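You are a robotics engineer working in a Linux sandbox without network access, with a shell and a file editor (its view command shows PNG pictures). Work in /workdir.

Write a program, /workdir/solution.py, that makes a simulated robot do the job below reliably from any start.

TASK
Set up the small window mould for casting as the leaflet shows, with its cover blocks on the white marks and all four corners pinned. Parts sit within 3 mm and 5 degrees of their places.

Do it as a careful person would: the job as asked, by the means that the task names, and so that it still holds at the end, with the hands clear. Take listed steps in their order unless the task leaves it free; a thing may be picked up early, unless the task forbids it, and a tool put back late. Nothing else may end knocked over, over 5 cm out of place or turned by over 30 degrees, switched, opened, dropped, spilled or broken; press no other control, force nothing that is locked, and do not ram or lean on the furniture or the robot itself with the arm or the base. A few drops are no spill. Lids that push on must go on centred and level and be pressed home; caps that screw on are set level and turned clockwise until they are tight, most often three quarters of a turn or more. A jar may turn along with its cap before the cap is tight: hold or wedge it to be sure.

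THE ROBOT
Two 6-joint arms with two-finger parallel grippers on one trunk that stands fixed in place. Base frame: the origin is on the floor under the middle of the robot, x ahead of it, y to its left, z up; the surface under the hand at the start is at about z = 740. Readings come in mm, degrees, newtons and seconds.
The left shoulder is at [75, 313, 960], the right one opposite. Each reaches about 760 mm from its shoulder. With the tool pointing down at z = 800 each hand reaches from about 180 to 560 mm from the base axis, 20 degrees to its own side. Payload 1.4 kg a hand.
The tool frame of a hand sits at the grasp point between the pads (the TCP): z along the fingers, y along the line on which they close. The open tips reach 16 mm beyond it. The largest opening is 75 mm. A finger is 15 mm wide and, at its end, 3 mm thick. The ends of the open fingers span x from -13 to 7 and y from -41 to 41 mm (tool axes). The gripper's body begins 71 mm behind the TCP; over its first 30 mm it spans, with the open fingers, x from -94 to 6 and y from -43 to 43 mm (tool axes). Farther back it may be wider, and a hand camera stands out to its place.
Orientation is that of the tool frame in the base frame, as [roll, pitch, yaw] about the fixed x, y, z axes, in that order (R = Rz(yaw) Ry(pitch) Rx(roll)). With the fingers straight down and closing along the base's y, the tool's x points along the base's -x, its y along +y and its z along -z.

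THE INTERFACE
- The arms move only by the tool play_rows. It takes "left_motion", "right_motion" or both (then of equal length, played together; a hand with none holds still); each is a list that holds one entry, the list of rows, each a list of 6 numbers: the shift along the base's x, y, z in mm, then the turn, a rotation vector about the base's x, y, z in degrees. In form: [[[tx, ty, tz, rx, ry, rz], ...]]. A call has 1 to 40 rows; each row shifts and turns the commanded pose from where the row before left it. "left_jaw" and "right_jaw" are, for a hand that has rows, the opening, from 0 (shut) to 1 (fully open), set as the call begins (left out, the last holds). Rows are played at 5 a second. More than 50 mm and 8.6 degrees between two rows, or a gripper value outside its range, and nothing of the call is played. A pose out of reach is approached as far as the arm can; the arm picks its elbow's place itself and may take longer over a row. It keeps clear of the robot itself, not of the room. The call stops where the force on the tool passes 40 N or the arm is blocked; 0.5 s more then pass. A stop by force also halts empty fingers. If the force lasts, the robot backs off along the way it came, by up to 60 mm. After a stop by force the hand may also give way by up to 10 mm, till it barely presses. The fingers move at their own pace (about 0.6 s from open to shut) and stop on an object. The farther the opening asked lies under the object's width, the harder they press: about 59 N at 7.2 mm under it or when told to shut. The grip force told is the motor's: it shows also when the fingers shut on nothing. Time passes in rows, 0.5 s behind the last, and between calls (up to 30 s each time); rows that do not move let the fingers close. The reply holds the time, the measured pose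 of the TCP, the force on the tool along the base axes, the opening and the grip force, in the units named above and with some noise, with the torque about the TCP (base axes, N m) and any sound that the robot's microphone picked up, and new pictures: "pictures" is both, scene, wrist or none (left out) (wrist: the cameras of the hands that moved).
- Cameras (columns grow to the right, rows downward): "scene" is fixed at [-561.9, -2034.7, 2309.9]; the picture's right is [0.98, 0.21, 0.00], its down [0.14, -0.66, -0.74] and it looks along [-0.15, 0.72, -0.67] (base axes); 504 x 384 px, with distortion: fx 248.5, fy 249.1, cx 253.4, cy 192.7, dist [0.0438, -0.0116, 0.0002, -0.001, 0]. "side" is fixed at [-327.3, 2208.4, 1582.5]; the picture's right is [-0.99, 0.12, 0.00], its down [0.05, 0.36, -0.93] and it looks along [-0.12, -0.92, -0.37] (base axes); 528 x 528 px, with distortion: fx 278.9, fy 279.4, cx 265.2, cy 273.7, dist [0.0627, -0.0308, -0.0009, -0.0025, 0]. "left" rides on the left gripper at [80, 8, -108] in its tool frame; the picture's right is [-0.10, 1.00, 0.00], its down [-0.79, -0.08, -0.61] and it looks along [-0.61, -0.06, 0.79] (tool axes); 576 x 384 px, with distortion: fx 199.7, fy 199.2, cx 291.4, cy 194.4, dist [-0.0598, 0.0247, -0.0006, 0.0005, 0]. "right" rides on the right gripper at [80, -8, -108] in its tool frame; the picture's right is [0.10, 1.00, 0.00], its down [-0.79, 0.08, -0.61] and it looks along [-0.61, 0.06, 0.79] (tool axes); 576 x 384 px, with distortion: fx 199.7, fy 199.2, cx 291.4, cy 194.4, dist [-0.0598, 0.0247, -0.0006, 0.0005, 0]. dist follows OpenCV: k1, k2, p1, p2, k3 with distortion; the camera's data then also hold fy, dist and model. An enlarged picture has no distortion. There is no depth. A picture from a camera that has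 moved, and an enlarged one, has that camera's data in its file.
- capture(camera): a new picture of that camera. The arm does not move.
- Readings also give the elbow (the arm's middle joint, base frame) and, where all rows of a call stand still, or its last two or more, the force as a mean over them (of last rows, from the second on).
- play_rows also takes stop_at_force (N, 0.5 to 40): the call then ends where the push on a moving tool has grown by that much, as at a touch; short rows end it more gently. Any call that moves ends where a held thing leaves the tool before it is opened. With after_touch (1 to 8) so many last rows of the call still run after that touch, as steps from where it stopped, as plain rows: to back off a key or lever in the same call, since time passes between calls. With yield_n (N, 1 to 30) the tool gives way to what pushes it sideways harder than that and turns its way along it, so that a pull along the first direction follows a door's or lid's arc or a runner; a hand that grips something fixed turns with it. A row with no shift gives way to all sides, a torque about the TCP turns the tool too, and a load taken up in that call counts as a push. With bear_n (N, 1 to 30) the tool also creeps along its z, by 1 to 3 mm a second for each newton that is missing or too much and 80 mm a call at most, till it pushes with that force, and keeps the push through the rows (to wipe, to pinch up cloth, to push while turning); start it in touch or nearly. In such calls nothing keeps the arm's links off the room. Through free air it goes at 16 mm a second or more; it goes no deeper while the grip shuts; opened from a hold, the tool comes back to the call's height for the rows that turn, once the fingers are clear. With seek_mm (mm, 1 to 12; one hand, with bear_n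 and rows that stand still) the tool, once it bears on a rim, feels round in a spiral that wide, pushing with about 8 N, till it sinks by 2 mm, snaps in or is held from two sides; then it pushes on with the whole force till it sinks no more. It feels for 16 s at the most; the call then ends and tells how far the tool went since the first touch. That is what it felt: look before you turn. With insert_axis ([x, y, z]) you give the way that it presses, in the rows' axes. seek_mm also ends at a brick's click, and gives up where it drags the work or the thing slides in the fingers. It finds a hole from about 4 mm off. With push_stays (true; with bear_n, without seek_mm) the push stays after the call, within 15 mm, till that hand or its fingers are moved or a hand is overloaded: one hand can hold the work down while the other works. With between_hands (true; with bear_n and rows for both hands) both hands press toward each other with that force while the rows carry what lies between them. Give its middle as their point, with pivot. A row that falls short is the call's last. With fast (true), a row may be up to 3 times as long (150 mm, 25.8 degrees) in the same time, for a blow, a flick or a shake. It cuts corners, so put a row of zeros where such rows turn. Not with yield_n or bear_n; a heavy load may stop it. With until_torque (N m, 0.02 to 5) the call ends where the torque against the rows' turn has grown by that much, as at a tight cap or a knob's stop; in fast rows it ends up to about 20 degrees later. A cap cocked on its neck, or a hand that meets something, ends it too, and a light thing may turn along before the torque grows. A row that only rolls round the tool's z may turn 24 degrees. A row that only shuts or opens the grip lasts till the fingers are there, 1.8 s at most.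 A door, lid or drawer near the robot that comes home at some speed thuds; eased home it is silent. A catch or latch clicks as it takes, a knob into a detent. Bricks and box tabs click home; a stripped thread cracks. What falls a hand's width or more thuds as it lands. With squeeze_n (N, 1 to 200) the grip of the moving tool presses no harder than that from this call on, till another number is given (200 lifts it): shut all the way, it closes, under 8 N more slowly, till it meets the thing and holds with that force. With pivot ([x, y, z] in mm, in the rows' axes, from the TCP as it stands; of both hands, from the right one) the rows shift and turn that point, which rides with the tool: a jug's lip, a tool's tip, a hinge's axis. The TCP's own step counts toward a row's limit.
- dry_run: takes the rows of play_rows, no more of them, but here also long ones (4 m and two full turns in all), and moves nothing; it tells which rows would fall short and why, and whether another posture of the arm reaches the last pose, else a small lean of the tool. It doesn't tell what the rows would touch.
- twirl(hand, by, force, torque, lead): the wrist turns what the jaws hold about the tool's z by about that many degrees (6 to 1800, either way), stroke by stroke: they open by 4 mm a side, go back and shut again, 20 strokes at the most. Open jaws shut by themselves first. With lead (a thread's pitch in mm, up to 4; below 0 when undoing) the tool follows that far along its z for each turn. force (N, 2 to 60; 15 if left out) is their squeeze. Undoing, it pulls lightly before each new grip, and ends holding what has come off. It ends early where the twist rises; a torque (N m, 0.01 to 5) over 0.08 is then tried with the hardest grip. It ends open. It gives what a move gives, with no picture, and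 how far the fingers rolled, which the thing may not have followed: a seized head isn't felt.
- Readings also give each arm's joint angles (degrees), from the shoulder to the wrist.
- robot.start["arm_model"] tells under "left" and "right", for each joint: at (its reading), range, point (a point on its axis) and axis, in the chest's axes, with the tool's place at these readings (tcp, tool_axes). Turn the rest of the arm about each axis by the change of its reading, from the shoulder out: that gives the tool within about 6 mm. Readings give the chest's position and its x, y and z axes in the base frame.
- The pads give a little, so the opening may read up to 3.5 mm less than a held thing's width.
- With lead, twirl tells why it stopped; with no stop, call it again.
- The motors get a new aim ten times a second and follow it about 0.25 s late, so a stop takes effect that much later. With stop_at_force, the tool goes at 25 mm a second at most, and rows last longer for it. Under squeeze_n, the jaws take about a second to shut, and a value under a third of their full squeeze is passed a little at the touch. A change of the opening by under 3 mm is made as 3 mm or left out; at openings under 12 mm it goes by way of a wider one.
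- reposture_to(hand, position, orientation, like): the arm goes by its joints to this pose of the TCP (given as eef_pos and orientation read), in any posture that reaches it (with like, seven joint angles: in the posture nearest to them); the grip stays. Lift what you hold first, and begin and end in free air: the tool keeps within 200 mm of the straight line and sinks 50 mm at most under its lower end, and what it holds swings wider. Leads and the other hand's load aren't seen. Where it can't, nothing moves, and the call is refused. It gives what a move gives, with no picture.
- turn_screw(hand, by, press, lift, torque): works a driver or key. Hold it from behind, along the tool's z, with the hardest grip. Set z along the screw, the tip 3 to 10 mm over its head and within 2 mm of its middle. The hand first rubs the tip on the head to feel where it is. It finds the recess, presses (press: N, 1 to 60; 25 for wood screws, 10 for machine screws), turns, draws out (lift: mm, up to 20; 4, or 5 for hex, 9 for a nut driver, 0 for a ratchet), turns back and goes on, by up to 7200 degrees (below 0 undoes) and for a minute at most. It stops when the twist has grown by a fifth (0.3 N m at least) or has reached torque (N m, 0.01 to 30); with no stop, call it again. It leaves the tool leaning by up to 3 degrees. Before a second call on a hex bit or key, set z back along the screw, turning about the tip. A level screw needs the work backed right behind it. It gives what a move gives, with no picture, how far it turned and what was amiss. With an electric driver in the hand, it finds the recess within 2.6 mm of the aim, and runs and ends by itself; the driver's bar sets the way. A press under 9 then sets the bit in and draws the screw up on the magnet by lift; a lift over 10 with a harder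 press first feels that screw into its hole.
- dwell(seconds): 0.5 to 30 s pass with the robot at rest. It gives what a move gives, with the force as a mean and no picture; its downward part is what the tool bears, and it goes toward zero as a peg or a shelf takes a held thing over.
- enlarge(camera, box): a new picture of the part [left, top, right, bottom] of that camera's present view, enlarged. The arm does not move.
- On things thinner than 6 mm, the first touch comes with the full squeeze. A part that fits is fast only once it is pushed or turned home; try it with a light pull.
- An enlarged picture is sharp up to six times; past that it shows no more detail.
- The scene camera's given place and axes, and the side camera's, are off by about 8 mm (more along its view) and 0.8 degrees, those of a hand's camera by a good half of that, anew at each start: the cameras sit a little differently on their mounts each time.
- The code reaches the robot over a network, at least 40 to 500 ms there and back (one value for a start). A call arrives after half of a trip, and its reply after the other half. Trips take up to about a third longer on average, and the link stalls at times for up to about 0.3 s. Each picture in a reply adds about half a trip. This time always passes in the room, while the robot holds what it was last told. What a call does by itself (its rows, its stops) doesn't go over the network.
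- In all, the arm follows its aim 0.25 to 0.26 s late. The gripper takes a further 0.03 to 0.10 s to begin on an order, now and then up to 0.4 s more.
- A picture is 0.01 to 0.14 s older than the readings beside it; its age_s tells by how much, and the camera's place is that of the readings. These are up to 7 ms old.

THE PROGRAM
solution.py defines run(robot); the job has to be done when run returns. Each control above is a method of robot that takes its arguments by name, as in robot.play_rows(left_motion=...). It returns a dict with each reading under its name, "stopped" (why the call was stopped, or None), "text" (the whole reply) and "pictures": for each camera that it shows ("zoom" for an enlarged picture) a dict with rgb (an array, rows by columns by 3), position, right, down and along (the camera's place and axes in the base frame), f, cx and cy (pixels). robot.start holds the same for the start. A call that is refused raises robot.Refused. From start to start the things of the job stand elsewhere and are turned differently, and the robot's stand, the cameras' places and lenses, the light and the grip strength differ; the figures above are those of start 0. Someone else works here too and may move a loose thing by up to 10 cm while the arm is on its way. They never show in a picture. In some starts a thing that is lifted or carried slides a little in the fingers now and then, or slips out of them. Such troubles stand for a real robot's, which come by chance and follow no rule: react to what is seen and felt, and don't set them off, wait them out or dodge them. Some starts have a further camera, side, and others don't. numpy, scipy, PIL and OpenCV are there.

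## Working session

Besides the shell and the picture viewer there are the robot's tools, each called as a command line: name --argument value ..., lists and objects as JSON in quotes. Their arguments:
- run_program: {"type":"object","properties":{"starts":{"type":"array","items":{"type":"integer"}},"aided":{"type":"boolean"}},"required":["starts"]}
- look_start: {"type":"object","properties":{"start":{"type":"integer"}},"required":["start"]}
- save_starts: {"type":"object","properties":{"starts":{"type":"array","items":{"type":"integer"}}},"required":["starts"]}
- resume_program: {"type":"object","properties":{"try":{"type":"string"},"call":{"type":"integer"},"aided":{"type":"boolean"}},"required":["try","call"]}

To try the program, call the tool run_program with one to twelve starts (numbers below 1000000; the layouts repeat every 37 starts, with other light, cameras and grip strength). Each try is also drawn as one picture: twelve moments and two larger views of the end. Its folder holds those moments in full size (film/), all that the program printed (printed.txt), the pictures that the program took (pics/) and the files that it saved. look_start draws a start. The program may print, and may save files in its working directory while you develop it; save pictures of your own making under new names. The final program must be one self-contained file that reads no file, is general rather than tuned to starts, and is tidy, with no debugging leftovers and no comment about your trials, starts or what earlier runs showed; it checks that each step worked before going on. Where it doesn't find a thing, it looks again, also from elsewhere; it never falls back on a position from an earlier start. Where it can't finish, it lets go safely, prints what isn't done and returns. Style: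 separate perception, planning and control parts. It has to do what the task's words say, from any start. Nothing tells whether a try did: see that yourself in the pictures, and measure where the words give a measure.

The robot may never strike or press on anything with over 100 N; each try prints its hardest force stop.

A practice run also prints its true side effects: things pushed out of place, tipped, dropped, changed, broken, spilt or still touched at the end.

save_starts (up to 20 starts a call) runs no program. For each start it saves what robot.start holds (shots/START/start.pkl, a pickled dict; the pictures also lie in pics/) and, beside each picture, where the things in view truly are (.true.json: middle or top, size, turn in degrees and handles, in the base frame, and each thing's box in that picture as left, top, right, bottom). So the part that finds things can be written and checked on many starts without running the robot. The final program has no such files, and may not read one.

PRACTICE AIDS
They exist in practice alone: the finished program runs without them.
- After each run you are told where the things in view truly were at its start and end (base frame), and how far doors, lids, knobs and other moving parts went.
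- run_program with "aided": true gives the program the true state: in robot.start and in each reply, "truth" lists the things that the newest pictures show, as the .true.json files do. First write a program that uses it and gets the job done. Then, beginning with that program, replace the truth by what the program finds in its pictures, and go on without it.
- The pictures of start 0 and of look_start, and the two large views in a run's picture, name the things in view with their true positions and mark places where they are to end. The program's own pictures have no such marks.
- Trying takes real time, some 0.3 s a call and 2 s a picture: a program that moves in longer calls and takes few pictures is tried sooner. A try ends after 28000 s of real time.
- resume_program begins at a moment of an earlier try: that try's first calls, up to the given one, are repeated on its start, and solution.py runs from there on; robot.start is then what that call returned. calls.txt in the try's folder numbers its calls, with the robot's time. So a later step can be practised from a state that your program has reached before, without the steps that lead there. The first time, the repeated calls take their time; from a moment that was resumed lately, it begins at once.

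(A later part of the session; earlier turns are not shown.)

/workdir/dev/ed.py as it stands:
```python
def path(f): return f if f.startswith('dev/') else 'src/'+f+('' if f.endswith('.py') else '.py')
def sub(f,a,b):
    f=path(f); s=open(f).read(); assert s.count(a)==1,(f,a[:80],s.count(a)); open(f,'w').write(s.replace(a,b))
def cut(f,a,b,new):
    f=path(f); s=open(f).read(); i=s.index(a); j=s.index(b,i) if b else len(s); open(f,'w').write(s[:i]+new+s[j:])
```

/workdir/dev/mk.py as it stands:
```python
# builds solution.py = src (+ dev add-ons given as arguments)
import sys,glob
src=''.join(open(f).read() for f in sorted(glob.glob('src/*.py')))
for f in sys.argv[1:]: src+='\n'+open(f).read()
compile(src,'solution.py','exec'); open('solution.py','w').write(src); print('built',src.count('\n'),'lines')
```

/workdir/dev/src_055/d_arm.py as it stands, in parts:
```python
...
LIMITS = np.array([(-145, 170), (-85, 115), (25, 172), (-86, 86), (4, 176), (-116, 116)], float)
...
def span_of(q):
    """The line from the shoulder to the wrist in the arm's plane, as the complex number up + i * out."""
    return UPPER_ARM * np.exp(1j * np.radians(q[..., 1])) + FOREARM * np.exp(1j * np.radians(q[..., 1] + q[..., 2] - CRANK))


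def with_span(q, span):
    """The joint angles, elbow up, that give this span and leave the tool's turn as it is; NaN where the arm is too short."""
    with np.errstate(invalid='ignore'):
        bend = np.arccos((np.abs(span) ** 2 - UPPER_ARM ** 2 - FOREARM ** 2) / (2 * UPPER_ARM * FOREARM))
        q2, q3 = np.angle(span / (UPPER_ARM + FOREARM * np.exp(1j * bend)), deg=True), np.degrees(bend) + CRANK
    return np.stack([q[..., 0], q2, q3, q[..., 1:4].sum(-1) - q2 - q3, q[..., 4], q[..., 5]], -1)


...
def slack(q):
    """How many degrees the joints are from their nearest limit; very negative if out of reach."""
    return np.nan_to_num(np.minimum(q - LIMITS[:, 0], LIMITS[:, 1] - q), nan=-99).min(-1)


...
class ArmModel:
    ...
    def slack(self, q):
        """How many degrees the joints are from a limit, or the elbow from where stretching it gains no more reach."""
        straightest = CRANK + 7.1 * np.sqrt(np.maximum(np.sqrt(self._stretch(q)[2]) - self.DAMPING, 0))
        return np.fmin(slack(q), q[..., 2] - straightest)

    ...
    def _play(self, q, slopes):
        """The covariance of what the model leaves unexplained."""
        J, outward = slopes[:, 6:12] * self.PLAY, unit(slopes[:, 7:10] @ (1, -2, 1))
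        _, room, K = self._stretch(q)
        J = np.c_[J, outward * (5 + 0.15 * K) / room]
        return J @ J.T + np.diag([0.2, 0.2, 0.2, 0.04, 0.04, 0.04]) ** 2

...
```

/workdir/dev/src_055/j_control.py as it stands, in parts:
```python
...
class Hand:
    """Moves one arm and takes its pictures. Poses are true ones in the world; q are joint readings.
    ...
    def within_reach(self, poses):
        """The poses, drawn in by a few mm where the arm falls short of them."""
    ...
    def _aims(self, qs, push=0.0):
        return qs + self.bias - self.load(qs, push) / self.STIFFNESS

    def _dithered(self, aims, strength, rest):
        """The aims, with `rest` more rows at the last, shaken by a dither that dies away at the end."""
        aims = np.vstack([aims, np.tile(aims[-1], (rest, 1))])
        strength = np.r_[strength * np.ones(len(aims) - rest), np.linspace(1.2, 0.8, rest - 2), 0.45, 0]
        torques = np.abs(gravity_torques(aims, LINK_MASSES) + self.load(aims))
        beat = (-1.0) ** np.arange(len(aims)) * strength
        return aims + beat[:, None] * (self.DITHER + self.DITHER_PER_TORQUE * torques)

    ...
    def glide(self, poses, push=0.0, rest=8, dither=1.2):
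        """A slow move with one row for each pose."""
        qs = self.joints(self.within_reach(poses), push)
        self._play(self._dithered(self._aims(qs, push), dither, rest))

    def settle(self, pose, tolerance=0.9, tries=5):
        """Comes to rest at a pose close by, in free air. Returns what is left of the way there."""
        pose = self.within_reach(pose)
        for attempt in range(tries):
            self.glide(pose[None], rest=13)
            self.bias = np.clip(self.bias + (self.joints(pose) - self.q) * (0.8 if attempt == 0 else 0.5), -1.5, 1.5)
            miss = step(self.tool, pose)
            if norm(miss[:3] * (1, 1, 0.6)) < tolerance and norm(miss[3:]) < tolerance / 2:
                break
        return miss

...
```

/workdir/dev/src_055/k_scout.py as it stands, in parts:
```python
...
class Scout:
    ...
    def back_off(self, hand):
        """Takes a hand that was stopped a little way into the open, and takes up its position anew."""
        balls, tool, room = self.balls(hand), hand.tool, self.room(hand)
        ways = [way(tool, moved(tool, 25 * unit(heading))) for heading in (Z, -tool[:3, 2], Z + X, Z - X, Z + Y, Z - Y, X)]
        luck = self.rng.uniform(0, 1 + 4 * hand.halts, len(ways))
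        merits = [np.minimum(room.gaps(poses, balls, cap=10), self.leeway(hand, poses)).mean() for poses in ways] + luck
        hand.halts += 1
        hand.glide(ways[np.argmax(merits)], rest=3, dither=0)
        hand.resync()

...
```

run_program --starts '[686005,951713,399391,475400,777269,631702,203141,482566,906386,661418,4696,871727]' --aided false

```text
start 686005: the program ran to its end; ended at 3829 s after 1233 calls; force stops 0; side effects: none; picture: runs/055_start686005/film.png
truly, at the start (base frame, mm): cover block middle [620.0, -333.0, 748.0], turned -112.0 degrees; cover block middle [524.0, -275.0, 748.0], turned -93.0 degrees; cover block middle [625.0, -283.0, 748.0], turned 143.0 degrees; cover block middle [545.0, -384.0, 748.0], turned -103.0 degrees; short grille bar middle [364.0, -171.0, 762.0], turned -12.0 degrees; short grille bar middle [356.0, -209.0, 762.0], turned -12.0 degrees; short grille bar middle [348.0, -246.0, 762.0], turned -12.0 degrees; short grille bar middle [341.0, -283.0, 762.0], turned -12.0 degrees; ribbed rod middle [333.0, -320.0, 759.0], turned -12.0 degrees; ribbed rod middle [325.0, -357.0, 759.0], turned -12.0 degrees; core frame middle [641.0, 84.0, 749.0], turned -97.0 degrees; long mould wall middle [391.0, 450.0, 765.0], turned 0.0 degrees; long mould wall middle [451.0, 583.0, 765.0], turned 14.0 degrees; short mould wall middle [348.0, 337.0, 767.0], turned 6.0 degrees; short mould wall middle [370.0, 398.0, 767.0], turned 0.0 degrees; corner pin middle [731.0, 346.0, 749.0], turned 47.0 degrees
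truly, at the end (base frame, mm): cover block middle [288.0, 0.0, 753.0], turned 90.0 degrees; short grille bar middle [381.0, 166.0, 770.0], turned 0.0 degrees; short grille bar middle [379.0, 123.0, 770.0], turned 0.0 degrees; short grille bar middle [381.0, 34.0, 770.0], turned 0.0 degrees; ribbed rod middle [288.0, 100.0, 758.0], turned -90.0 degrees; core frame middle [380.0, 100.0, 786.0], turned -90.0 degrees; long mould wall middle [254.0, 99.0, 770.0], turned 90.0 degrees; long mould wall middle [507.0, 100.0, 770.0], turned -90.0 degrees; short mould wall middle [381.0, -64.0, 772.0], turned -180.0 degrees; short mould wall middle [379.0, 262.0, 772.0], turned 0.0 degrees; corner pin middle [253.0, -65.0, 792.0], turned 9.0 degrees; bar rest middle [344.0, -266.0, 751.0], turned -102.0 degrees
a grille bar is off its place
a short wall is off its place
a corner pin does not go into its place
a corner pin does not go into its place

start 951713: the program ran to its end; ended at 2375 s after 853 calls; force stops 0; side effects: none; picture: runs/055_start951713/film.png
truly, at the start (base frame, mm): cover block middle [513.0, -282.0, 748.0], turned 22.0 degrees; cover block middle [482.0, -152.0, 748.0], turned 179.0 degrees; cover block middle [551.0, -44.0, 748.0], turned 63.0 degrees; cover block middle [580.0, -355.0, 748.0], turned -162.0 degrees; short grille bar middle [283.0, -119.0, 762.0], turned -2.0 degrees; short grille bar middle [282.0, -157.0, 762.0], turned -2.0 degrees; short grille bar middle [280.0, -195.0, 762.0], turned -2.0 degrees; short grille bar middle [278.0, -233.0, 762.0], turned -2.0 degrees; ribbed rod middle [277.0, -271.0, 759.0], turned -2.0 degrees; ribbed rod middle [275.0, -309.0, 759.0], turned -2.0 degrees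; core frame middle [585.0, 100.0, 749.0], turned -90.0 degrees; long mould wall middle [334.0, 471.0, 765.0], turned -4.0 degrees; long mould wall middle [467.0, 563.0, 765.0], turned -2.0 degrees; short mould wall middle [310.0, 345.0, 767.0], turned 3.0 degrees; short mould wall middle [307.0, 398.0, 767.0], turned 1.0 degrees; corner pin middle [538.0, 240.0, 749.0], turned 62.0 degrees
truly, at the end (base frame, mm): cover block middle [238.0, 201.0, 753.0], turned -90.0 degrees; cover block middle [423.0, 200.0, 753.0], turned 90.0 degrees; cover block middle [422.0, 0.0, 753.0], turned -90.0 degrees; short grille bar middle [330.0, 34.0, 770.0], turned 0.0 degrees; short grille bar middle [330.0, 167.0, 770.0], turned 0.0 degrees; short grille bar middle [328.0, 122.0, 770.0], turned 0.0 degrees; short grille bar middle [329.0, 78.0, 770.0], turned 0.0 degrees; ribbed rod middle [238.0, 100.0, 758.0], turned -90.0 degrees; ribbed rod middle [423.0, 102.0, 758.0], turned 90.0 degrees; core frame middle [329.0, 100.0, 786.0], turned -90.0 degrees; long mould wall middle [204.0, 101.0, 770.0], turned 90.0 degrees; long mould wall middle [456.0, 100.0, 770.0], turned -90.0 degrees; short mould wall middle [330.0, 264.0, 772.0], turned 0.0 degrees; short mould wall middle [330.0, -64.0, 772.0], turned 180.0 degrees; corner pin middle [457.0, 264.0, 791.0], turned 37.0 degrees; corner pin middle [458.0, -65.0, 791.0], turned -33.0 degrees
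a cover block is not where it was

start 399391: the program ran to its end; ended at 2670 s after 826 calls; force stops 0; side effects: none; picture: runs/055_start399391/film.png
truly, at the start (base frame, mm): cover block middle [498.0, -194.0, 748.0], turned -26.0 degrees; cover block middle [559.0, -176.0, 748.0], turned 41.0 degrees; cover block middle [543.0, -287.0, 748.0], turned 80.0 degrees; cover block middle [496.0, -473.0, 748.0], turned 37.0 degrees; short grille bar middle [285.0, -191.0, 762.0], turned 5.0 degrees; short grille bar middle [288.0, -229.0, 762.0], turned 5.0 degrees; short grille bar middle [292.0, -267.0, 762.0], turned 5.0 degrees; short grille bar middle [296.0, -304.0, 762.0], turned 5.0 degrees; ribbed rod middle [299.0, -342.0, 759.0], turned 5.0 degrees; ribbed rod middle [303.0, -380.0, 759.0], turned 5.0 degrees; core frame middle [618.0, 5.0, 749.0], turned -90.0 degrees; long mould wall middle [441.0, 417.0, 765.0], turned 180.0 degrees; long mould wall middle [395.0, 469.0, 765.0], turned 0.0 degrees; short mould wall middle [388.0, 290.0, 767.0], turned 176.0 degrees; short mould wall middle [334.0, 350.0, 767.0], turned 3.0 degrees; corner pin middle [541.0, 531.0, 749.0], turned -12.0 degrees
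truly, at the end (base frame, mm): cover block middle [287.0, -49.0, 753.0], turned -90.0 degrees; cover block middle [286.0, 150.0, 753.0], turned 90.0 degrees; short grille bar middle [380.0, 72.0, 770.0], turned 0.0 degrees; short grille bar middle [380.0, -16.0, 770.0], turned 0.0 degrees; short grille bar middle [380.0, 116.0, 770.0], turned 0.0 degrees; short grille bar middle [380.0, 28.0, 770.0], turned 0.0 degrees; core frame middle [380.0, 50.0, 786.0], turned -90.0 degrees; long mould wall middle [253.0, 49.0, 770.0], turned 90.0 degrees; long mould wall middle [507.0, 50.0, 770.0], turned -90.0 degrees; short mould wall middle [381.0, -114.0, 772.0], turned -180.0 degrees; short mould wall middle [380.0, 212.0, 772.0], turned 0.0 degrees; corner pin middle [253.0, -114.0, 791.0], turned -85.0 degrees; corner pin middle [252.0, 213.0, 791.0], turned -8.0 degrees; corner pin middle [508.0, -114.0, 791.0], turned 26.0 degrees; corner pin middle [507.0, 214.0, 791.0], turned 9.0 degrees; bar rest middle [294.0, -287.0, 751.0], turned -84.0 degrees
a cover block is off its place
a short wall is off its place
the left arm stopped: stopped in row 9 (left hand): the held thing left the tool; the commanded pose is now the measured one

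start 475400: the program ran to its end; ended at 3159 s after 1082 calls; force stops 0; side effects: none; picture: runs/055_start475400/film.png
truly, at the start (base frame, mm): cover block middle [560.0, -72.0, 748.0], turned -10.0 degrees; cover block middle [559.0, -236.0, 748.0], turned 158.0 degrees; cover block middle [721.0, -147.0, 748.0], turned 45.0 degrees; cover block middle [656.0, -96.0, 748.0], turned 148.0 degrees; short grille bar middle [377.0, -142.0, 762.0], turned 7.0 degrees; short grille bar middle [381.0, -179.0, 762.0], turned 7.0 degrees; short grille bar middle [386.0, -217.0, 762.0], turned 7.0 degrees; short grille bar middle [391.0, -255.0, 762.0], turned 7.0 degrees; ribbed rod middle [396.0, -292.0, 759.0], turned 7.0 degrees; ribbed rod middle [400.0, -330.0, 759.0], turned 7.0 degrees; core frame middle [623.0, 93.0, 749.0], turned -92.0 degrees; long mould wall middle [375.0, 457.0, 765.0], turned 0.0 degrees; long mould wall middle [511.0, 558.0, 765.0], turned -18.0 degrees; short mould wall middle [351.0, 341.0, 767.0], turned -1.0 degrees; short mould wall middle [349.0, 403.0, 767.0], turned -4.0 degrees; corner pin middle [527.0, 359.0, 749.0], turned 1.0 degrees
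truly, at the end (base frame, mm): cover block middle [472.0, 199.0, 753.0], turned -90.0 degrees; short grille bar middle [379.0, 34.0, 770.0], turned 0.0 degrees; short grille bar middle [379.0, 78.0, 770.0], turned 0.0 degrees; short grille bar middle [380.0, 122.0, 770.0], turned 0.0 degrees; short grille bar middle [381.0, 166.0, 770.0], turned 0.0 degrees; ribbed rod middle [473.0, 99.0, 758.0], turned 90.0 degrees; core frame middle [380.0, 100.0, 786.0], turned -90.0 degrees; long mould wall middle [253.0, 100.0, 770.0], turned 90.0 degrees; long mould wall middle [507.0, 100.0, 770.0], turned -90.0 degrees; short mould wall middle [380.0, -64.0, 772.0], turned 180.0 degrees; short mould wall middle [380.0, 263.0, 772.0], turned 0.0 degrees; corner pin middle [507.0, 263.0, 791.0], turned -1.0 degrees; bar rest middle [389.0, -236.0, 751.0], turned -83.0 degrees
a cover block is off its place
the right arm stopped: stopped in row 12 (right hand): the held thing left the tool; the commanded pose is now the measured one
a grille bar is off its place
a long wall is not where it was

start 777269: the program ran to its end; ended at 2825 s after 946 calls; force stops 0; side effects: none; picture: runs/055_start777269/film.png
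truly, at the start (base frame, mm): cover block middle [545.0, -212.0, 748.0], turned -37.0 degrees; cover block middle [608.0, -205.0, 748.0], turned -74.0 degrees; cover block middle [650.0, -378.0, 748.0], turned -123.0 degrees; cover block middle [559.0, -278.0, 748.0], turned -52.0 degrees; short grille bar middle [418.0, -166.0, 762.0], turned -21.0 degrees; short grille bar middle [404.0, -202.0, 762.0], turned -21.0 degrees; short grille bar middle [390.0, -237.0, 762.0], turned -21.0 degrees; short grille bar middle [376.0, -272.0, 762.0], turned -21.0 degrees; ribbed rod middle [363.0, -308.0, 759.0], turned -21.0 degrees; ribbed rod middle [349.0, -343.0, 759.0], turned -21.0 degrees; core frame middle [637.0, 8.0, 749.0], turned -80.0 degrees; long mould wall middle [378.0, 457.0, 765.0], turned 4.0 degrees; long mould wall middle [380.0, 522.0, 765.0], turned 0.0 degrees; short mould wall middle [357.0, 320.0, 767.0], turned 0.0 degrees; short mould wall middle [369.0, 381.0, 767.0], turned 6.0 degrees; corner pin middle [584.0, 285.0, 749.0], turned -47.0 degrees
truly, at the end (base frame, mm): cover block middle [287.0, -1.0, 753.0], turned 90.0 degrees; cover block middle [473.0, 1.0, 753.0], turned -90.0 degrees; cover block middle [287.0, 201.0, 753.0], turned -90.0 degrees; short grille bar middle [378.0, 167.0, 770.0], turned 0.0 degrees; short grille bar middle [379.0, 122.0, 770.0], turned 0.0 degrees; short grille bar middle [381.0, 78.0, 770.0], turned 0.0 degrees; short grille bar middle [379.0, 34.0, 770.0], turned 0.0 degrees; ribbed rod middle [287.0, 101.0, 758.0], turned 90.0 degrees; core frame middle [380.0, 100.0, 786.0], turned -90.0 degrees; long mould wall middle [253.0, 101.0, 770.0], turned 90.0 degrees; long mould wall middle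 [506.0, 100.0, 770.0], turned -90.0 degrees; short mould wall middle [379.0, -64.0, 772.0], turned -180.0 degrees; short mould wall middle [379.0, 263.0, 772.0], turned 0.0 degrees; corner pin middle [507.0, -65.0, 791.0], turned -1.0 degrees; corner pin middle [252.0, 264.0, 791.0], turned -9.0 degrees; corner pin middle [252.0, -64.0, 791.0], turned -105.0 degrees
a pose is out of the left arm's reach

start 631702: the program ran to its end; ended at 3830 s after 1160 calls; force stops 0; side effects: none; picture: runs/055_start631702/film.png
truly, at the start (base frame, mm): cover block middle [678.0, -461.0, 748.0], turned -5.0 degrees; cover block middle [683.0, -297.0, 748.0], turned 129.0 degrees; cover block middle [349.0, -489.0, 748.0], turned 24.0 degrees; cover block middle [539.0, -485.0, 748.0], turned -106.0 degrees; short grille bar middle [458.0, -226.0, 762.0], turned 7.0 degrees; short grille bar middle [462.0, -264.0, 762.0], turned 7.0 degrees; short grille bar middle [467.0, -302.0, 762.0], turned 7.0 degrees; short grille bar middle [471.0, -339.0, 762.0], turned 7.0 degrees; ribbed rod middle [476.0, -377.0, 759.0], turned 7.0 degrees; ribbed rod middle [481.0, -415.0, 759.0], turned 7.0 degrees; core frame middle [695.0, -17.0, 749.0], turned -100.0 degrees; long mould wall middle [486.0, 350.0, 765.0], turned -3.0 degrees; long mould wall middle [494.0, 476.0, 765.0], turned 176.0 degrees; short mould wall middle [417.0, 220.0, 767.0], turned 1.0 degrees; short mould wall middle [434.0, 287.0, 767.0], turned -2.0 degrees; corner pin middle [618.0, 241.0, 767.0], turned -163.0 degrees
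truly, at the end (base frame, mm): short grille bar middle [431.0, 67.0, 770.0], turned 0.0 degrees; short grille bar middle [430.0, 22.0, 770.0], turned 0.0 degrees; short grille bar middle [428.0, -22.0, 770.0], turned 0.0 degrees; short grille bar middle [430.0, -66.0, 770.0], turned 0.0 degrees; ribbed rod middle [521.0, 0.0, 758.0], turned 90.0 degrees; core frame middle [430.0, 0.0, 786.0], turned -90.0 degrees; long mould wall middle [556.0, 1.0, 770.0], turned -90.0 degrees; long mould wall middle [304.0, -1.0, 770.0], turned 90.0 degrees; short mould wall middle [429.0, -164.0, 772.0], turned -180.0 degrees; short mould wall middle [430.0, 163.0, 772.0], turned 0.0 degrees; corner pin middle [557.0, -164.0, 791.0], turned 157.0 degrees; corner pin middle [302.0, -165.0, 791.0], turned 6.0 degrees; bar rest middle [469.0, -320.0, 751.0], turned -83.0 degrees
a cover block is not where it was
a grille bar is off its place

start 203141: the program ran to its end; ended at 3492 s after 1190 calls; force stops 1, the hardest at 40 N; side effects: none; picture: runs/055_start203141/film.png
truly, at the start (base frame, mm): cover block middle [512.0, -462.0, 748.0], turned -163.0 degrees; cover block middle [726.0, -104.0, 748.0], turned -27.0 degrees; cover block middle [539.0, -365.0, 748.0], turned 12.0 degrees; cover block middle [641.0, -50.0, 748.0], turned -151.0 degrees; short grille bar middle [311.0, -163.0, 762.0], turned 9.0 degrees; short grille bar middle [317.0, -201.0, 762.0], turned 9.0 degrees; short grille bar middle [323.0, -238.0, 762.0], turned 9.0 degrees; short grille bar middle [329.0, -276.0, 762.0], turned 9.0 degrees; ribbed rod middle [336.0, -313.0, 759.0], turned 9.0 degrees; ribbed rod middle [342.0, -351.0, 759.0], turned 9.0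 degrees; core frame middle [635.0, 100.0, 749.0], turned -90.0 degrees; long mould wall middle [401.0, 461.0, 765.0], turned 0.0 degrees; long mould wall middle [395.0, 518.0, 765.0], turned 0.0 degrees; short mould wall middle [356.0, 320.0, 767.0], turned 3.0 degrees; short mould wall middle [340.0, 405.0, 767.0], turned 0.0 degrees; corner pin middle [562.0, 273.0, 749.0], turned 128.0 degrees
truly, at the end (base frame, mm): cover block middle [289.0, 202.0, 753.0], turned 90.0 degrees; cover block middle [474.0, 198.0, 753.0], turned 90.0 degrees; cover block middle [474.0, -1.0, 753.0], turned -90.0 degrees; short grille bar middle [381.0, 34.0, 770.0], turned 0.0 degrees; short grille bar middle [382.0, 78.0, 770.0], turned 0.0 degrees; short grille bar middle [379.0, 166.0, 770.0], turned 0.0 degrees; short grille bar middle [379.0, 121.0, 770.0], turned 0.0 degrees; ribbed rod middle [288.0, 103.0, 758.0], turned 90.0 degrees; ribbed rod middle [474.0, 100.0, 758.0], turned 90.0 degrees; core frame middle [380.0, 100.0, 786.0], turned -90.0 degrees; long mould wall middle [253.0, 100.0, 770.0], turned 90.0 degrees; long mould wall middle [506.0, 100.0, 770.0], turned -90.0 degrees; short mould wall middle [380.0, 264.0, 772.0], turned 0.0 degrees; short mould wall middle [379.0, -64.0, 772.0], turned -180.0 degrees; corner pin middle [252.0, 264.0, 791.0], turned -49.0 degrees; corner pin middle [507.0, -64.0, 791.0], turned -14.0 degrees
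a cover block is off its place
a ribbed rod is not where it was
a ribbed rod is off its place
a grille bar is off its place
a grille bar is off its place
the left arm stopped: stopped in row 13 (left hand): the force on the tool passed its limit at 40 N (the readings are from after the stop); the commanded pose is now the measured one

start 482566: the program ran to its end; ended at 3808 s after 1349 calls; force stops 0; side effects: none; picture: runs/055_start482566/film.png
truly, at the start (base frame, mm): cover block middle [566.0, -271.0, 748.0], turned 37.0 degrees; cover block middle [447.0, -361.0, 748.0], turned -176.0 degrees; cover block middle [542.0, -387.0, 748.0], turned 107.0 degrees; cover block middle [477.0, -461.0, 748.0], turned 158.0 degrees; short grille bar middle [224.0, -292.0, 762.0], turned 11.0 degrees; short grille bar middle [231.0, -330.0, 762.0], turned 11.0 degrees; short grille bar middle [238.0, -367.0, 762.0], turned 11.0 degrees; short grille bar middle [245.0, -404.0, 762.0], turned 11.0 degrees; ribbed rod middle [252.0, -442.0, 759.0], turned 11.0 degrees; ribbed rod middle [259.0, -479.0, 759.0], turned 11.0 degrees; core frame middle [613.0, -92.0, 749.0], turned -90.0 degrees; long mould wall middle [349.0, 296.0, 765.0], turned 2.0 degrees; long mould wall middle [354.0, 356.0, 765.0], turned -3.0 degrees; short mould wall middle [285.0, 173.0, 767.0], turned -2.0 degrees; short mould wall middle [311.0, 236.0, 767.0], turned -5.0 degrees; corner pin middle [585.0, 71.0, 749.0], turned -58.0 degrees
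truly, at the end (base frame, mm): cover block middle [421.0, -150.0, 753.0], turned 89.0 degrees; cover block middle [238.0, -149.0, 753.0], turned -90.0 degrees; cover block middle [423.0, 48.0, 753.0], turned 89.0 degrees; cover block middle [238.0, 50.0, 753.0], turned 90.0 degrees; short grille bar middle [329.0, 15.0, 770.0], turned 0.0 degrees; short grille bar middle [329.0, -116.0, 770.0], turned 0.0 degrees; short grille bar middle [330.0, -72.0, 770.0], turned 0.0 degrees; short grille bar middle [331.0, -28.0, 770.0], turned 0.0 degrees; ribbed rod middle [422.0, -50.0, 758.0], turned 89.0 degrees; ribbed rod middle [238.0, -50.0, 758.0], turned 90.0 degrees; core frame middle [330.0, -50.0, 786.0], turned -90.0 degrees; long mould wall middle [204.0, -49.0, 770.0], turned 90.0 degrees; long mould wall middle [456.0, -50.0, 770.0], turned -90.0 degrees; short mould wall middle [330.0, -213.0, 772.0], turned 180.0 degrees; short mould wall middle [329.0, 115.0, 772.0], turned 0.0 degrees; corner pin middle [202.0, 115.0, 791.0], turned -18.0 degrees
a grille bar is off its place
a core frame has slid too far in the fingers
the right arm stopped: stopped in row 28 (right hand): the held thing left the tool; the commanded pose is now the measured one
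a cover block is not where it was
a cover block is not where it was
the left arm stopped: it does not get any farther

start 906386: the program ran to its end; ended at 4232 s after 1316 calls; force stops 0; side effects: none; picture: runs/055_start906386/film.png
truly, at the start (base frame, mm): cover block middle [608.0, -202.0, 748.0], turned -23.0 degrees; cover block middle [560.0, -397.0, 748.0], turned -4.0 degrees; cover block middle [695.0, -109.0, 748.0], turned 73.0 degrees; short grille bar middle [431.0, -241.0, 762.0], turned -26.0 degrees; short grille bar middle [415.0, -275.0, 762.0], turned -26.0 degrees; short grille bar middle [399.0, -309.0, 762.0], turned -26.0 degrees; short grille bar middle [382.0, -343.0, 762.0], turned -26.0 degrees; ribbed rod middle [366.0, -378.0, 759.0], turned -26.0 degrees; ribbed rod middle [349.0, -412.0, 759.0], turned -26.0 degrees; core frame middle [685.0, 50.0, 749.0], turned -90.0 degrees; long mould wall middle [438.0, 414.0, 765.0], turned -2.0 degrees; long mould wall middle [456.0, 505.0, 765.0], turned 1.0 degrees; short mould wall middle [426.0, 279.0, 767.0], turned -3.0 degrees; short mould wall middle [393.0, 351.0, 767.0], turned 5.0 degrees; corner pin middle [656.0, 400.0, 749.0], turned 128.0 degrees; corner pin middle [638.0, 203.0, 749.0], turned -149.0 degrees
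truly, at the end (base frame, mm): cover block middle [339.0, -50.0, 753.0], turned -90.0 degrees; short grille bar middle [430.0, 117.0, 770.0], turned 0.0 degrees; short grille bar middle [429.0, -16.0, 770.0], turned 0.0 degrees; short grille bar middle [430.0, 28.0, 770.0], turned 0.0 degrees; short grille bar middle [429.0, 72.0, 770.0], turned 0.0 degrees; ribbed rod middle [523.0, 51.0, 758.0], turned 90.0 degrees; ribbed rod middle [339.0, 51.0, 758.0], turned -90.0 degrees; core frame middle [431.0, 50.0, 786.0], turned -90.0 degrees; long mould wall middle [304.0, 51.0, 770.0], turned 90.0 degrees; long mould wall middle [556.0, 51.0, 770.0], turned -90.0 degrees; short mould wall middle [431.0, 213.0, 772.0], turned 0.0 degrees; short mould wall middle [429.0, -112.0, 772.0], turned -180.0 degrees; corner pin middle [559.0, 215.0, 791.0], turned 22.0 degrees; corner pin middle [301.0, -113.0, 791.0], turned -169.0 degrees; corner pin middle [557.0, -113.0, 791.0], turned 22.0 degrees; bar rest middle [391.0, -325.0, 751.0], turned -116.0 degrees
a cover block is off its place
a ribbed rod is off its place
a core frame is not where it was
a short wall has slid too far in the fingers
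a short wall is off its place

start 661418: the program ran to its end; ended at 2595 s after 809 calls; force stops 1, the hardest at 40 N; side effects: none; picture: runs/055_start661418/film.png
truly, at the start (base frame, mm): cover block middle [467.0, -396.0, 748.0], turned -103.0 degrees; cover block middle [636.0, -180.0, 748.0], turned -24.0 degrees; cover block middle [411.0, -499.0, 748.0], turned 17.0 degrees; cover block middle [550.0, -547.0, 748.0], turned 29.0 degrees; short grille bar middle [262.0, -248.0, 762.0], turned 3.0 degrees; short grille bar middle [265.0, -286.0, 762.0], turned 3.0 degrees; short grille bar middle [267.0, -324.0, 762.0], turned 3.0 degrees; short grille bar middle [269.0, -362.0, 762.0], turned 3.0 degrees; ribbed rod middle [272.0, -400.0, 759.0], turned 3.0 degrees; ribbed rod middle [274.0, -438.0, 759.0], turned 3.0 degrees; core frame middle [571.0, -35.0, 749.0], turned -89.0 degrees; long mould wall middle [380.0, 391.0, 765.0], turned 4.0 degrees; long mould wall middle [496.0, 480.0, 765.0], turned -10.0 degrees; short mould wall middle [318.0, 222.0, 767.0], turned 1.0 degrees; short mould wall middle [321.0, 316.0, 767.0], turned 6.0 degrees; corner pin middle [657.0, 371.0, 749.0], turned -146.0 degrees
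truly, at the end (base frame, mm): short grille bar middle [328.0, 22.0, 770.0], turned 0.0 degrees; short grille bar middle [330.0, -66.0, 770.0], turned 0.0 degrees; ribbed rod middle [239.0, 1.0, 758.0], turned 90.0 degrees; core frame middle [330.0, 0.0, 786.0], turned -90.0 degrees; long mould wall middle [456.0, 0.0, 770.0], turned -90.0 degrees; long mould wall middle [203.0, 1.0, 770.0], turned 90.0 degrees; short mould wall middle [330.0, -162.0, 772.0], turned 179.0 degrees; short mould wall middle [329.0, 164.0, 772.0], turned 0.0 degrees; corner pin middle [651.0, 334.0, 749.0], turned -139.0 degrees; corner pin middle [527.0, 189.0, 749.0], turned -163.0 degrees; corner pin middle [644.0, 237.0, 749.0], turned 42.0 degrees; bar rest middle [268.0, -343.0, 751.0], turned -86.0 degrees
the right arm stopped: stopped in row 15 (right hand): the force on the tool passed its limit at 40 N (the readings are from after the stop); the commanded pose is now the measured one
the right arm stopped: stopped in row 13 (right hand): the held thing left the tool; the commanded pose is now the measured one
the left arm stopped: it does not get any farther
a pose is out of the left arm's reach
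a pose is out of the left arm's reach
a pose is out of the left arm's reach
a pose is out of the left arm's reach
a pose is out of the left arm's reach
a pose is out of the left arm's reach
a pose is out of the left arm's reach
a pose is out of the left arm's reach
a pose is out of the left arm's reach
a pose is out of the left arm's reach
a pose is out of the left arm's reach
a pose is out of the left arm's reach
a pose is out of the left arm's reach
a pose is out of the left arm's reach
a pose is out of the left arm's reach
a pose is out of the left arm's reach
a pose is out of the left arm's reach
a pose is out of the left arm's reach
Not done: 4 of 4 x corner pin

start 4696: the program ran to its end; ended at 4074 s after 1221 calls; force stops 0; side effects: none; picture: runs/055_start4696/film.png
truly, at the start (base frame, mm): cover block middle [608.0, -202.0, 748.0], turned -23.0 degrees; cover block middle [560.0, -397.0, 748.0], turned -4.0 degrees; cover block middle [695.0, -109.0, 748.0], turned 73.0 degrees; short grille bar middle [431.0, -241.0, 762.0], turned -26.0 degrees; short grille bar middle [415.0, -275.0, 762.0], turned -26.0 degrees; short grille bar middle [399.0, -309.0, 762.0], turned -26.0 degrees; short grille bar middle [382.0, -343.0, 762.0], turned -26.0 degrees; ribbed rod middle [366.0, -378.0, 759.0], turned -26.0 degrees; ribbed rod middle [349.0, -412.0, 759.0], turned -26.0 degrees; core frame middle [685.0, 50.0, 749.0], turned -90.0 degrees; long mould wall middle [438.0, 414.0, 765.0], turned -2.0 degrees; long mould wall middle [456.0, 505.0, 765.0], turned 1.0 degrees; short mould wall middle [426.0, 279.0, 767.0], turned -3.0 degrees; short mould wall middle [393.0, 351.0, 767.0], turned 5.0 degrees; corner pin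 middle [656.0, 400.0, 749.0], turned 128.0 degrees; bar rest middle [390.0, -326.0, 751.0], turned -116.0 degrees
truly, at the end (base frame, mm): short grille bar middle [429.0, 116.0, 770.0], turned 0.0 degrees; short grille bar middle [429.0, 27.0, 770.0], turned 0.0 degrees; short grille bar middle [430.0, 72.0, 770.0], turned 0.0 degrees; short grille bar middle [429.0, -16.0, 770.0], turned 0.0 degrees; ribbed rod middle [523.0, 51.0, 758.0], turned 90.0 degrees; core frame middle [430.0, 50.0, 786.0], turned -90.0 degrees; long mould wall middle [304.0, 50.0, 770.0], turned 90.0 degrees; long mould wall middle [556.0, 50.0, 770.0], turned -90.0 degrees; short mould wall middle [430.0, 213.0, 772.0], turned 0.0 degrees; short mould wall middle [429.0, -114.0, 772.0], turned -180.0 degrees; corner pin middle [557.0, 214.0, 791.0], turned 29.0 degrees; corner pin middle [302.0, -114.0, 791.0], turned -163.0 degrees; corner pin middle [303.0, 214.0, 791.0], turned 167.0 degrees; bar rest middle [390.0, -327.0, 751.0], turned -116.0 degrees
a cover block is off its place
a grille bar is off its place
a short wall is off its place

start 871727: the program ran to its end; ended at 2584 s after 893 calls; force stops 0; side effects: none; picture: runs/055_start871727/film.png
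truly, at the start (base frame, mm): cover block middle [424.0, -237.0, 748.0], turned -52.0 degrees; cover block middle [516.0, -321.0, 748.0], turned -5.0 degrees; cover block middle [498.0, -398.0, 748.0], turned 92.0 degrees; cover block middle [531.0, -247.0, 748.0], turned -83.0 degrees; short grille bar middle [225.0, -143.0, 762.0], turned 11.0 degrees; short grille bar middle [232.0, -180.0, 762.0], turned 11.0 degrees; short grille bar middle [239.0, -218.0, 762.0], turned 11.0 degrees; short grille bar middle [246.0, -255.0, 762.0], turned 11.0 degrees; ribbed rod middle [253.0, -292.0, 759.0], turned 11.0 degrees; ribbed rod middle [260.0, -330.0, 759.0], turned 11.0 degrees; core frame middle [594.0, -9.0, 749.0], turned 97.0 degrees; long mould wall middle [382.0, 463.0, 765.0], turned -4.0 degrees; long mould wall middle [345.0, 518.0, 765.0], turned 0.0 degrees; short mould wall middle [325.0, 338.0, 767.0], turned -7.0 degrees; short mould wall middle [320.0, 398.0, 767.0], turned 0.0 degrees; corner pin middle [664.0, 260.0, 749.0], turned -41.0 degrees
truly, at the end (base frame, mm): short grille bar middle [330.0, 165.0, 770.0], turned 0.0 degrees; short grille bar middle [329.0, 77.0, 770.0], turned 0.0 degrees; short grille bar middle [332.0, 121.0, 770.0], turned 0.0 degrees; short grille bar middle [331.0, 34.0, 770.0], turned 0.0 degrees; core frame middle [330.0, 100.0, 786.0], turned 90.0 degrees; long mould wall middle [456.0, 100.0, 770.0], turned -90.0 degrees; long mould wall middle [203.0, 101.0, 770.0], turned 90.0 degrees; short mould wall middle [329.0, -63.0, 772.0], turned 180.0 degrees; short mould wall middle [330.0, 262.0, 772.0], turned 0.0 degrees; corner pin middle [457.0, 263.0, 791.0], turned 14.0 degrees; corner pin middle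 [202.0, 264.0, 791.0], turned -147.0 degrees; corner pin middle [201.0, -64.0, 791.0], turned -46.0 degrees; corner pin middle [457.0, -64.0, 791.0], turned -27.0 degrees; bar rest middle [242.0, -235.0, 751.0], turned -79.0 degrees; pin block middle [540.0, 365.0, 757.0], turned -90.0 degrees
a grille bar is off its place
a grille bar is off its place
a short wall is off its place
```

```bash
cd /workdir && cmp solution.py dev/solution_055.py && echo same && export OMP_NUM_THREADS=1 && nproc && (nohup python dev/audit.py 055_ > audit055.txt 2>&1 &) ; cd /workdir; tail -25 runs/055_start661418/calls.txt | cut -c1-400; ls runs/055_start661418 runs/055_start661418/pics | tail -12
```

```text
same
1
785 2518.4 s play_rows
786 2520.3 s play_rows
787 2524.2 s play_rows
788 2528.7 s play_rows
789 2529.9 s play_rows
790 2530.4 s enlarge
791 2530.9 s enlarge
792 2534.9 s play_rows
793 2539.8 s play_rows
794 2543.5 s play_rows
795 2544.8 s play_rows
796 2545.4 s enlarge
797 2549.6 s play_rows
798 2553.6 s play_rows
799 2559.1 s play_rows
800 2563.3 s play_rows
801 2567.5 s play_rows
802 2571.7 s play_rows
803 2573.2 s play_rows
804 2576.1 s play_rows
805 2578.1 s play_rows
806 2584.0 s play_rows
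807 2585.5 s play_rows
808 2587.7 s play_rows
809 2595.2 s play_rows
847_zoom.json
847_zoom.png
857_left.json
857_left.png
858_zoom.json
858_zoom.png
859_zoom.json
859_zoom.png
863_left.json
863_left.png
864_zoom.json
864_zoom.png
```

View /workdir/runs/055_start661418/film.png

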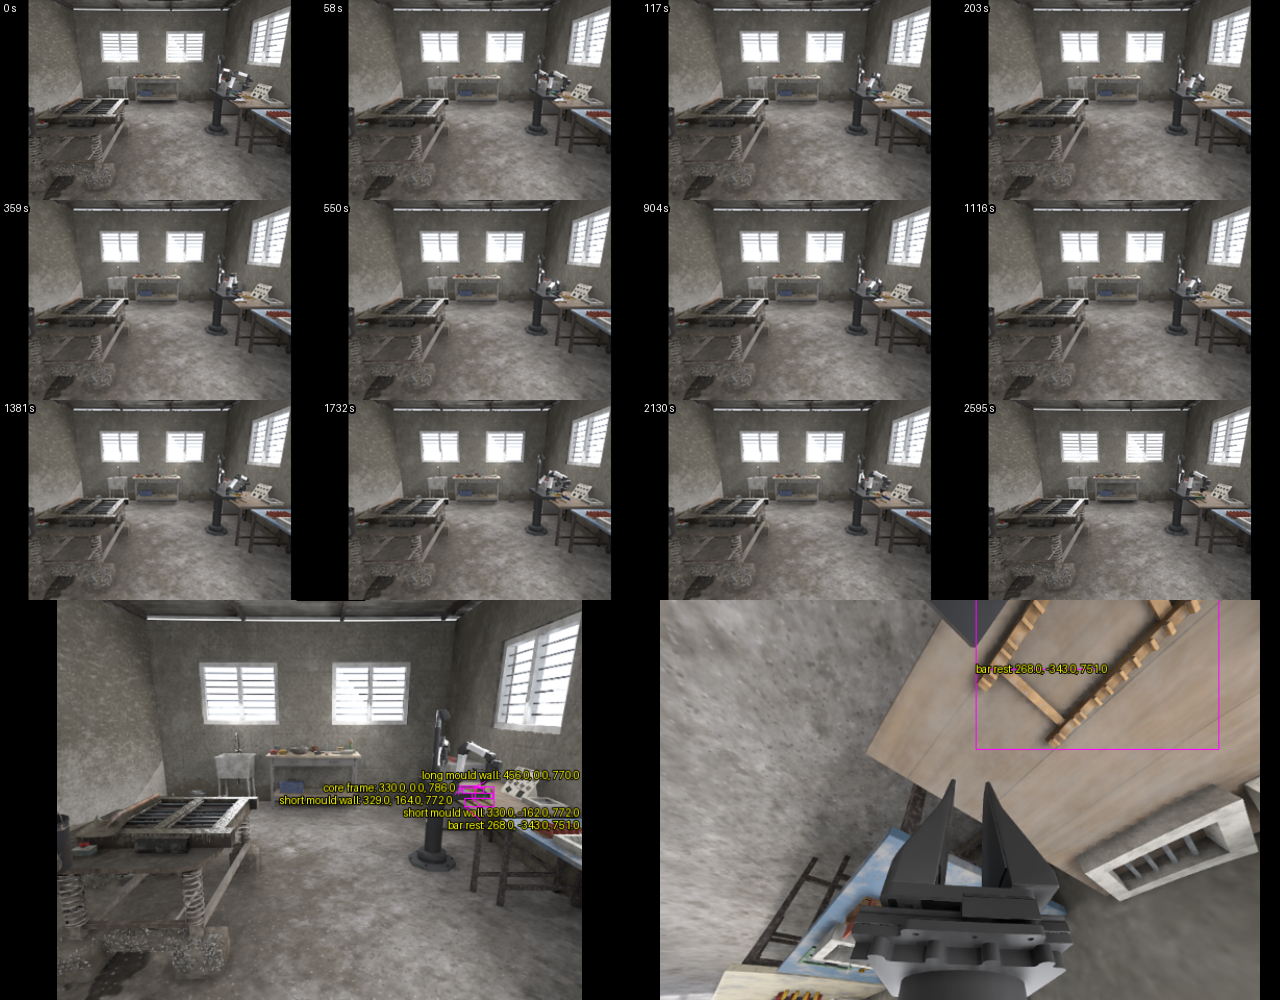

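```bash
cd /workdir && cat > dev/ee.py <<'EOF'
from ed import *
sub('j_control','    def settle(self, pose,','''    def draw_in(self):
        """Takes an arm that is at the end of its reach a little up and in, and its joints off their limits."""
        eased = np.clip(with_span(self.q, 0.97 * span_of(self.q) + 20), LIMITS[:, 0] + 4, LIMITS[:, 1] - 4)
        self._play(self._dithered(self._aims(np.linspace(self.q, eased, 7)[1:]), 0, 3))

    def settle(self, pose,''')
sub('k_scout','''        hand.glide(ways[np.argmax(merits)], rest=3, dither=0)
''','''        try:
            poses = hand.within_reach(ways[np.argmax(merits)])
        except Trouble:
            hand.draw_in()
        else:
            hand.glide(poses, rest=3, dither=0)
''')
EOF
python dev/ee.py
cat > dev/ex_halt.py <<'EOF'
def run(robot):
    np.set_printoptions(precision=1,suppress=True,linewidth=200)
    print(robot.start['text'][:700])
    class R:
        Refused=robot.Refused
        start=dict(robot.start,pictures={'left':robot.capture(camera='left')['pictures']['left']})
        def __getattr__(s,n): return getattr(robot,n)
    hand=Hand(R(),'left'); show=lambda w:print(w,hand.q,'slack',slack(hand.q),hand.reading[:3,3],'tool z',hand.reading[:3,2],hand.opening)
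    show('halt')
    for step_ in (hand.draw_in,hand.resync):
        try: step_()
        except Trouble as t: print(t)
        show(step_.__name__)
EOF
python dev/mk.py dev/ex_halt.py
```

```text
built 3024 lines
```

resume_program --try "055_start661418" --call 808

```text
start 661418: the program ran to its end; ended at 2592 s after 3 calls; force stops 1, the hardest at 40 N; side effects: none; picture: runs/056_start661418/film.png
truly, at the start (base frame, mm): cover block middle [467.0, -396.0, 748.0], turned -103.0 degrees; cover block middle [636.0, -180.0, 748.0], turned -24.0 degrees; cover block middle [411.0, -499.0, 748.0], turned 17.0 degrees; cover block middle [550.0, -547.0, 748.0], turned 29.0 degrees; short grille bar middle [262.0, -248.0, 762.0], turned 3.0 degrees; short grille bar middle [265.0, -286.0, 762.0], turned 3.0 degrees; short grille bar middle [267.0, -324.0, 762.0], turned 3.0 degrees; short grille bar middle [269.0, -362.0, 762.0], turned 3.0 degrees; ribbed rod middle [272.0, -400.0, 759.0], turned 3.0 degrees; ribbed rod middle [274.0, -438.0, 759.0], turned 3.0 degrees; core frame middle [571.0, -35.0, 749.0], turned -89.0 degrees; long mould wall middle [380.0, 391.0, 765.0], turned 4.0 degrees; long mould wall middle [496.0, 480.0, 765.0], turned -10.0 degrees; short mould wall middle [318.0, 222.0, 767.0], turned 1.0 degrees; short mould wall middle [321.0, 316.0, 767.0], turned 6.0 degrees; corner pin middle [657.0, 371.0, 749.0], turned -146.0 degrees
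truly, at the end (base frame, mm): short grille bar middle [328.0, 22.0, 770.0], turned 0.0 degrees; short grille bar middle [330.0, -66.0, 770.0], turned 0.0 degrees; ribbed rod middle [239.0, 1.0, 758.0], turned 90.0 degrees; core frame middle [330.0, 0.0, 786.0], turned -90.0 degrees; long mould wall middle [456.0, 0.0, 770.0], turned -90.0 degrees; long mould wall middle [203.0, 1.0, 770.0], turned 90.0 degrees; short mould wall middle [330.0, -162.0, 772.0], turned 179.0 degrees; short mould wall middle [329.0, 164.0, 772.0], turned 0.0 degrees; corner pin middle [651.0, 334.0, 749.0], turned -139.0 degrees; corner pin middle [600.0, 130.0, 749.0], turned 20.0 degrees; corner pin middle [527.0, 189.0, 749.0], turned -163.0 degrees; corner pin middle [644.0, 237.0, 749.0], turned 42.0 degrees; pin block middle [540.0, 265.0, 757.0], turned -90.0 degrees; bar rest middle [268.0, -343.0, 751.0], turned -86.0 degrees; leaflet middle [812.0, -45.0, 873.0], turned -89.0 degrees
t: 2587.7
left_eef_pos: [636.1, 349.7, 793.7]
left_orientation: [174.1, -30.8, -46.9]
left_wrist_force: [-3.9, -0.3, -1.7]
left_mean force: [-1.75, -0.36, -0.34]
left_moment: [0.03, -0.02, 0.02]
left_opening: 34.4
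left_gripper_force: 0.1
left_joint angles: [-16.6, 71.3, 0.0, 45.9, 53.8, 59.9, 117.3]
left_elbow: [319.0, 377.1, 1045.0]
right_eef_pos: [203.0, -503.4, 955.4]
right_orientation: [179.8, 0.2, 125.0]
right_wrist_force: [-0.3, -0.9, 0.0]
right_mean force: [0.03, 0.1, 0.08]
right_moment: [0.03, 0.01, 0.0]
right_opening: 20.8
right_gripper_force: 0.1
right_joint angles: [-55.0, 4.6, 0.0, 105.4, 69.8, 89.8, -0.1]
right_elbow: [84.1, -334.1, 1223.1]
left joints allow a turn about the too
halt [-16.6  71.3  45.9  53.9  59.9 117.3] slack -1.2612540953023483 [636.1 349.7 793.7] tool z [ 0.3 -0.4 -0.9] 34.4
draw_in [-16.6  64.2  56.4  50.4  59.9 112.4] slack 3.621498739758053 [617.4 342.4 809.1] tool z [ 0.3 -0.4 -0.9] 34.4
resync [-16.6  64.2  56.7  50.2  60.  112.4] slack 3.555802784464305 [617.2 342.8 808.2] tool z [ 0.3 -0.4 -0.9] 34.4
```

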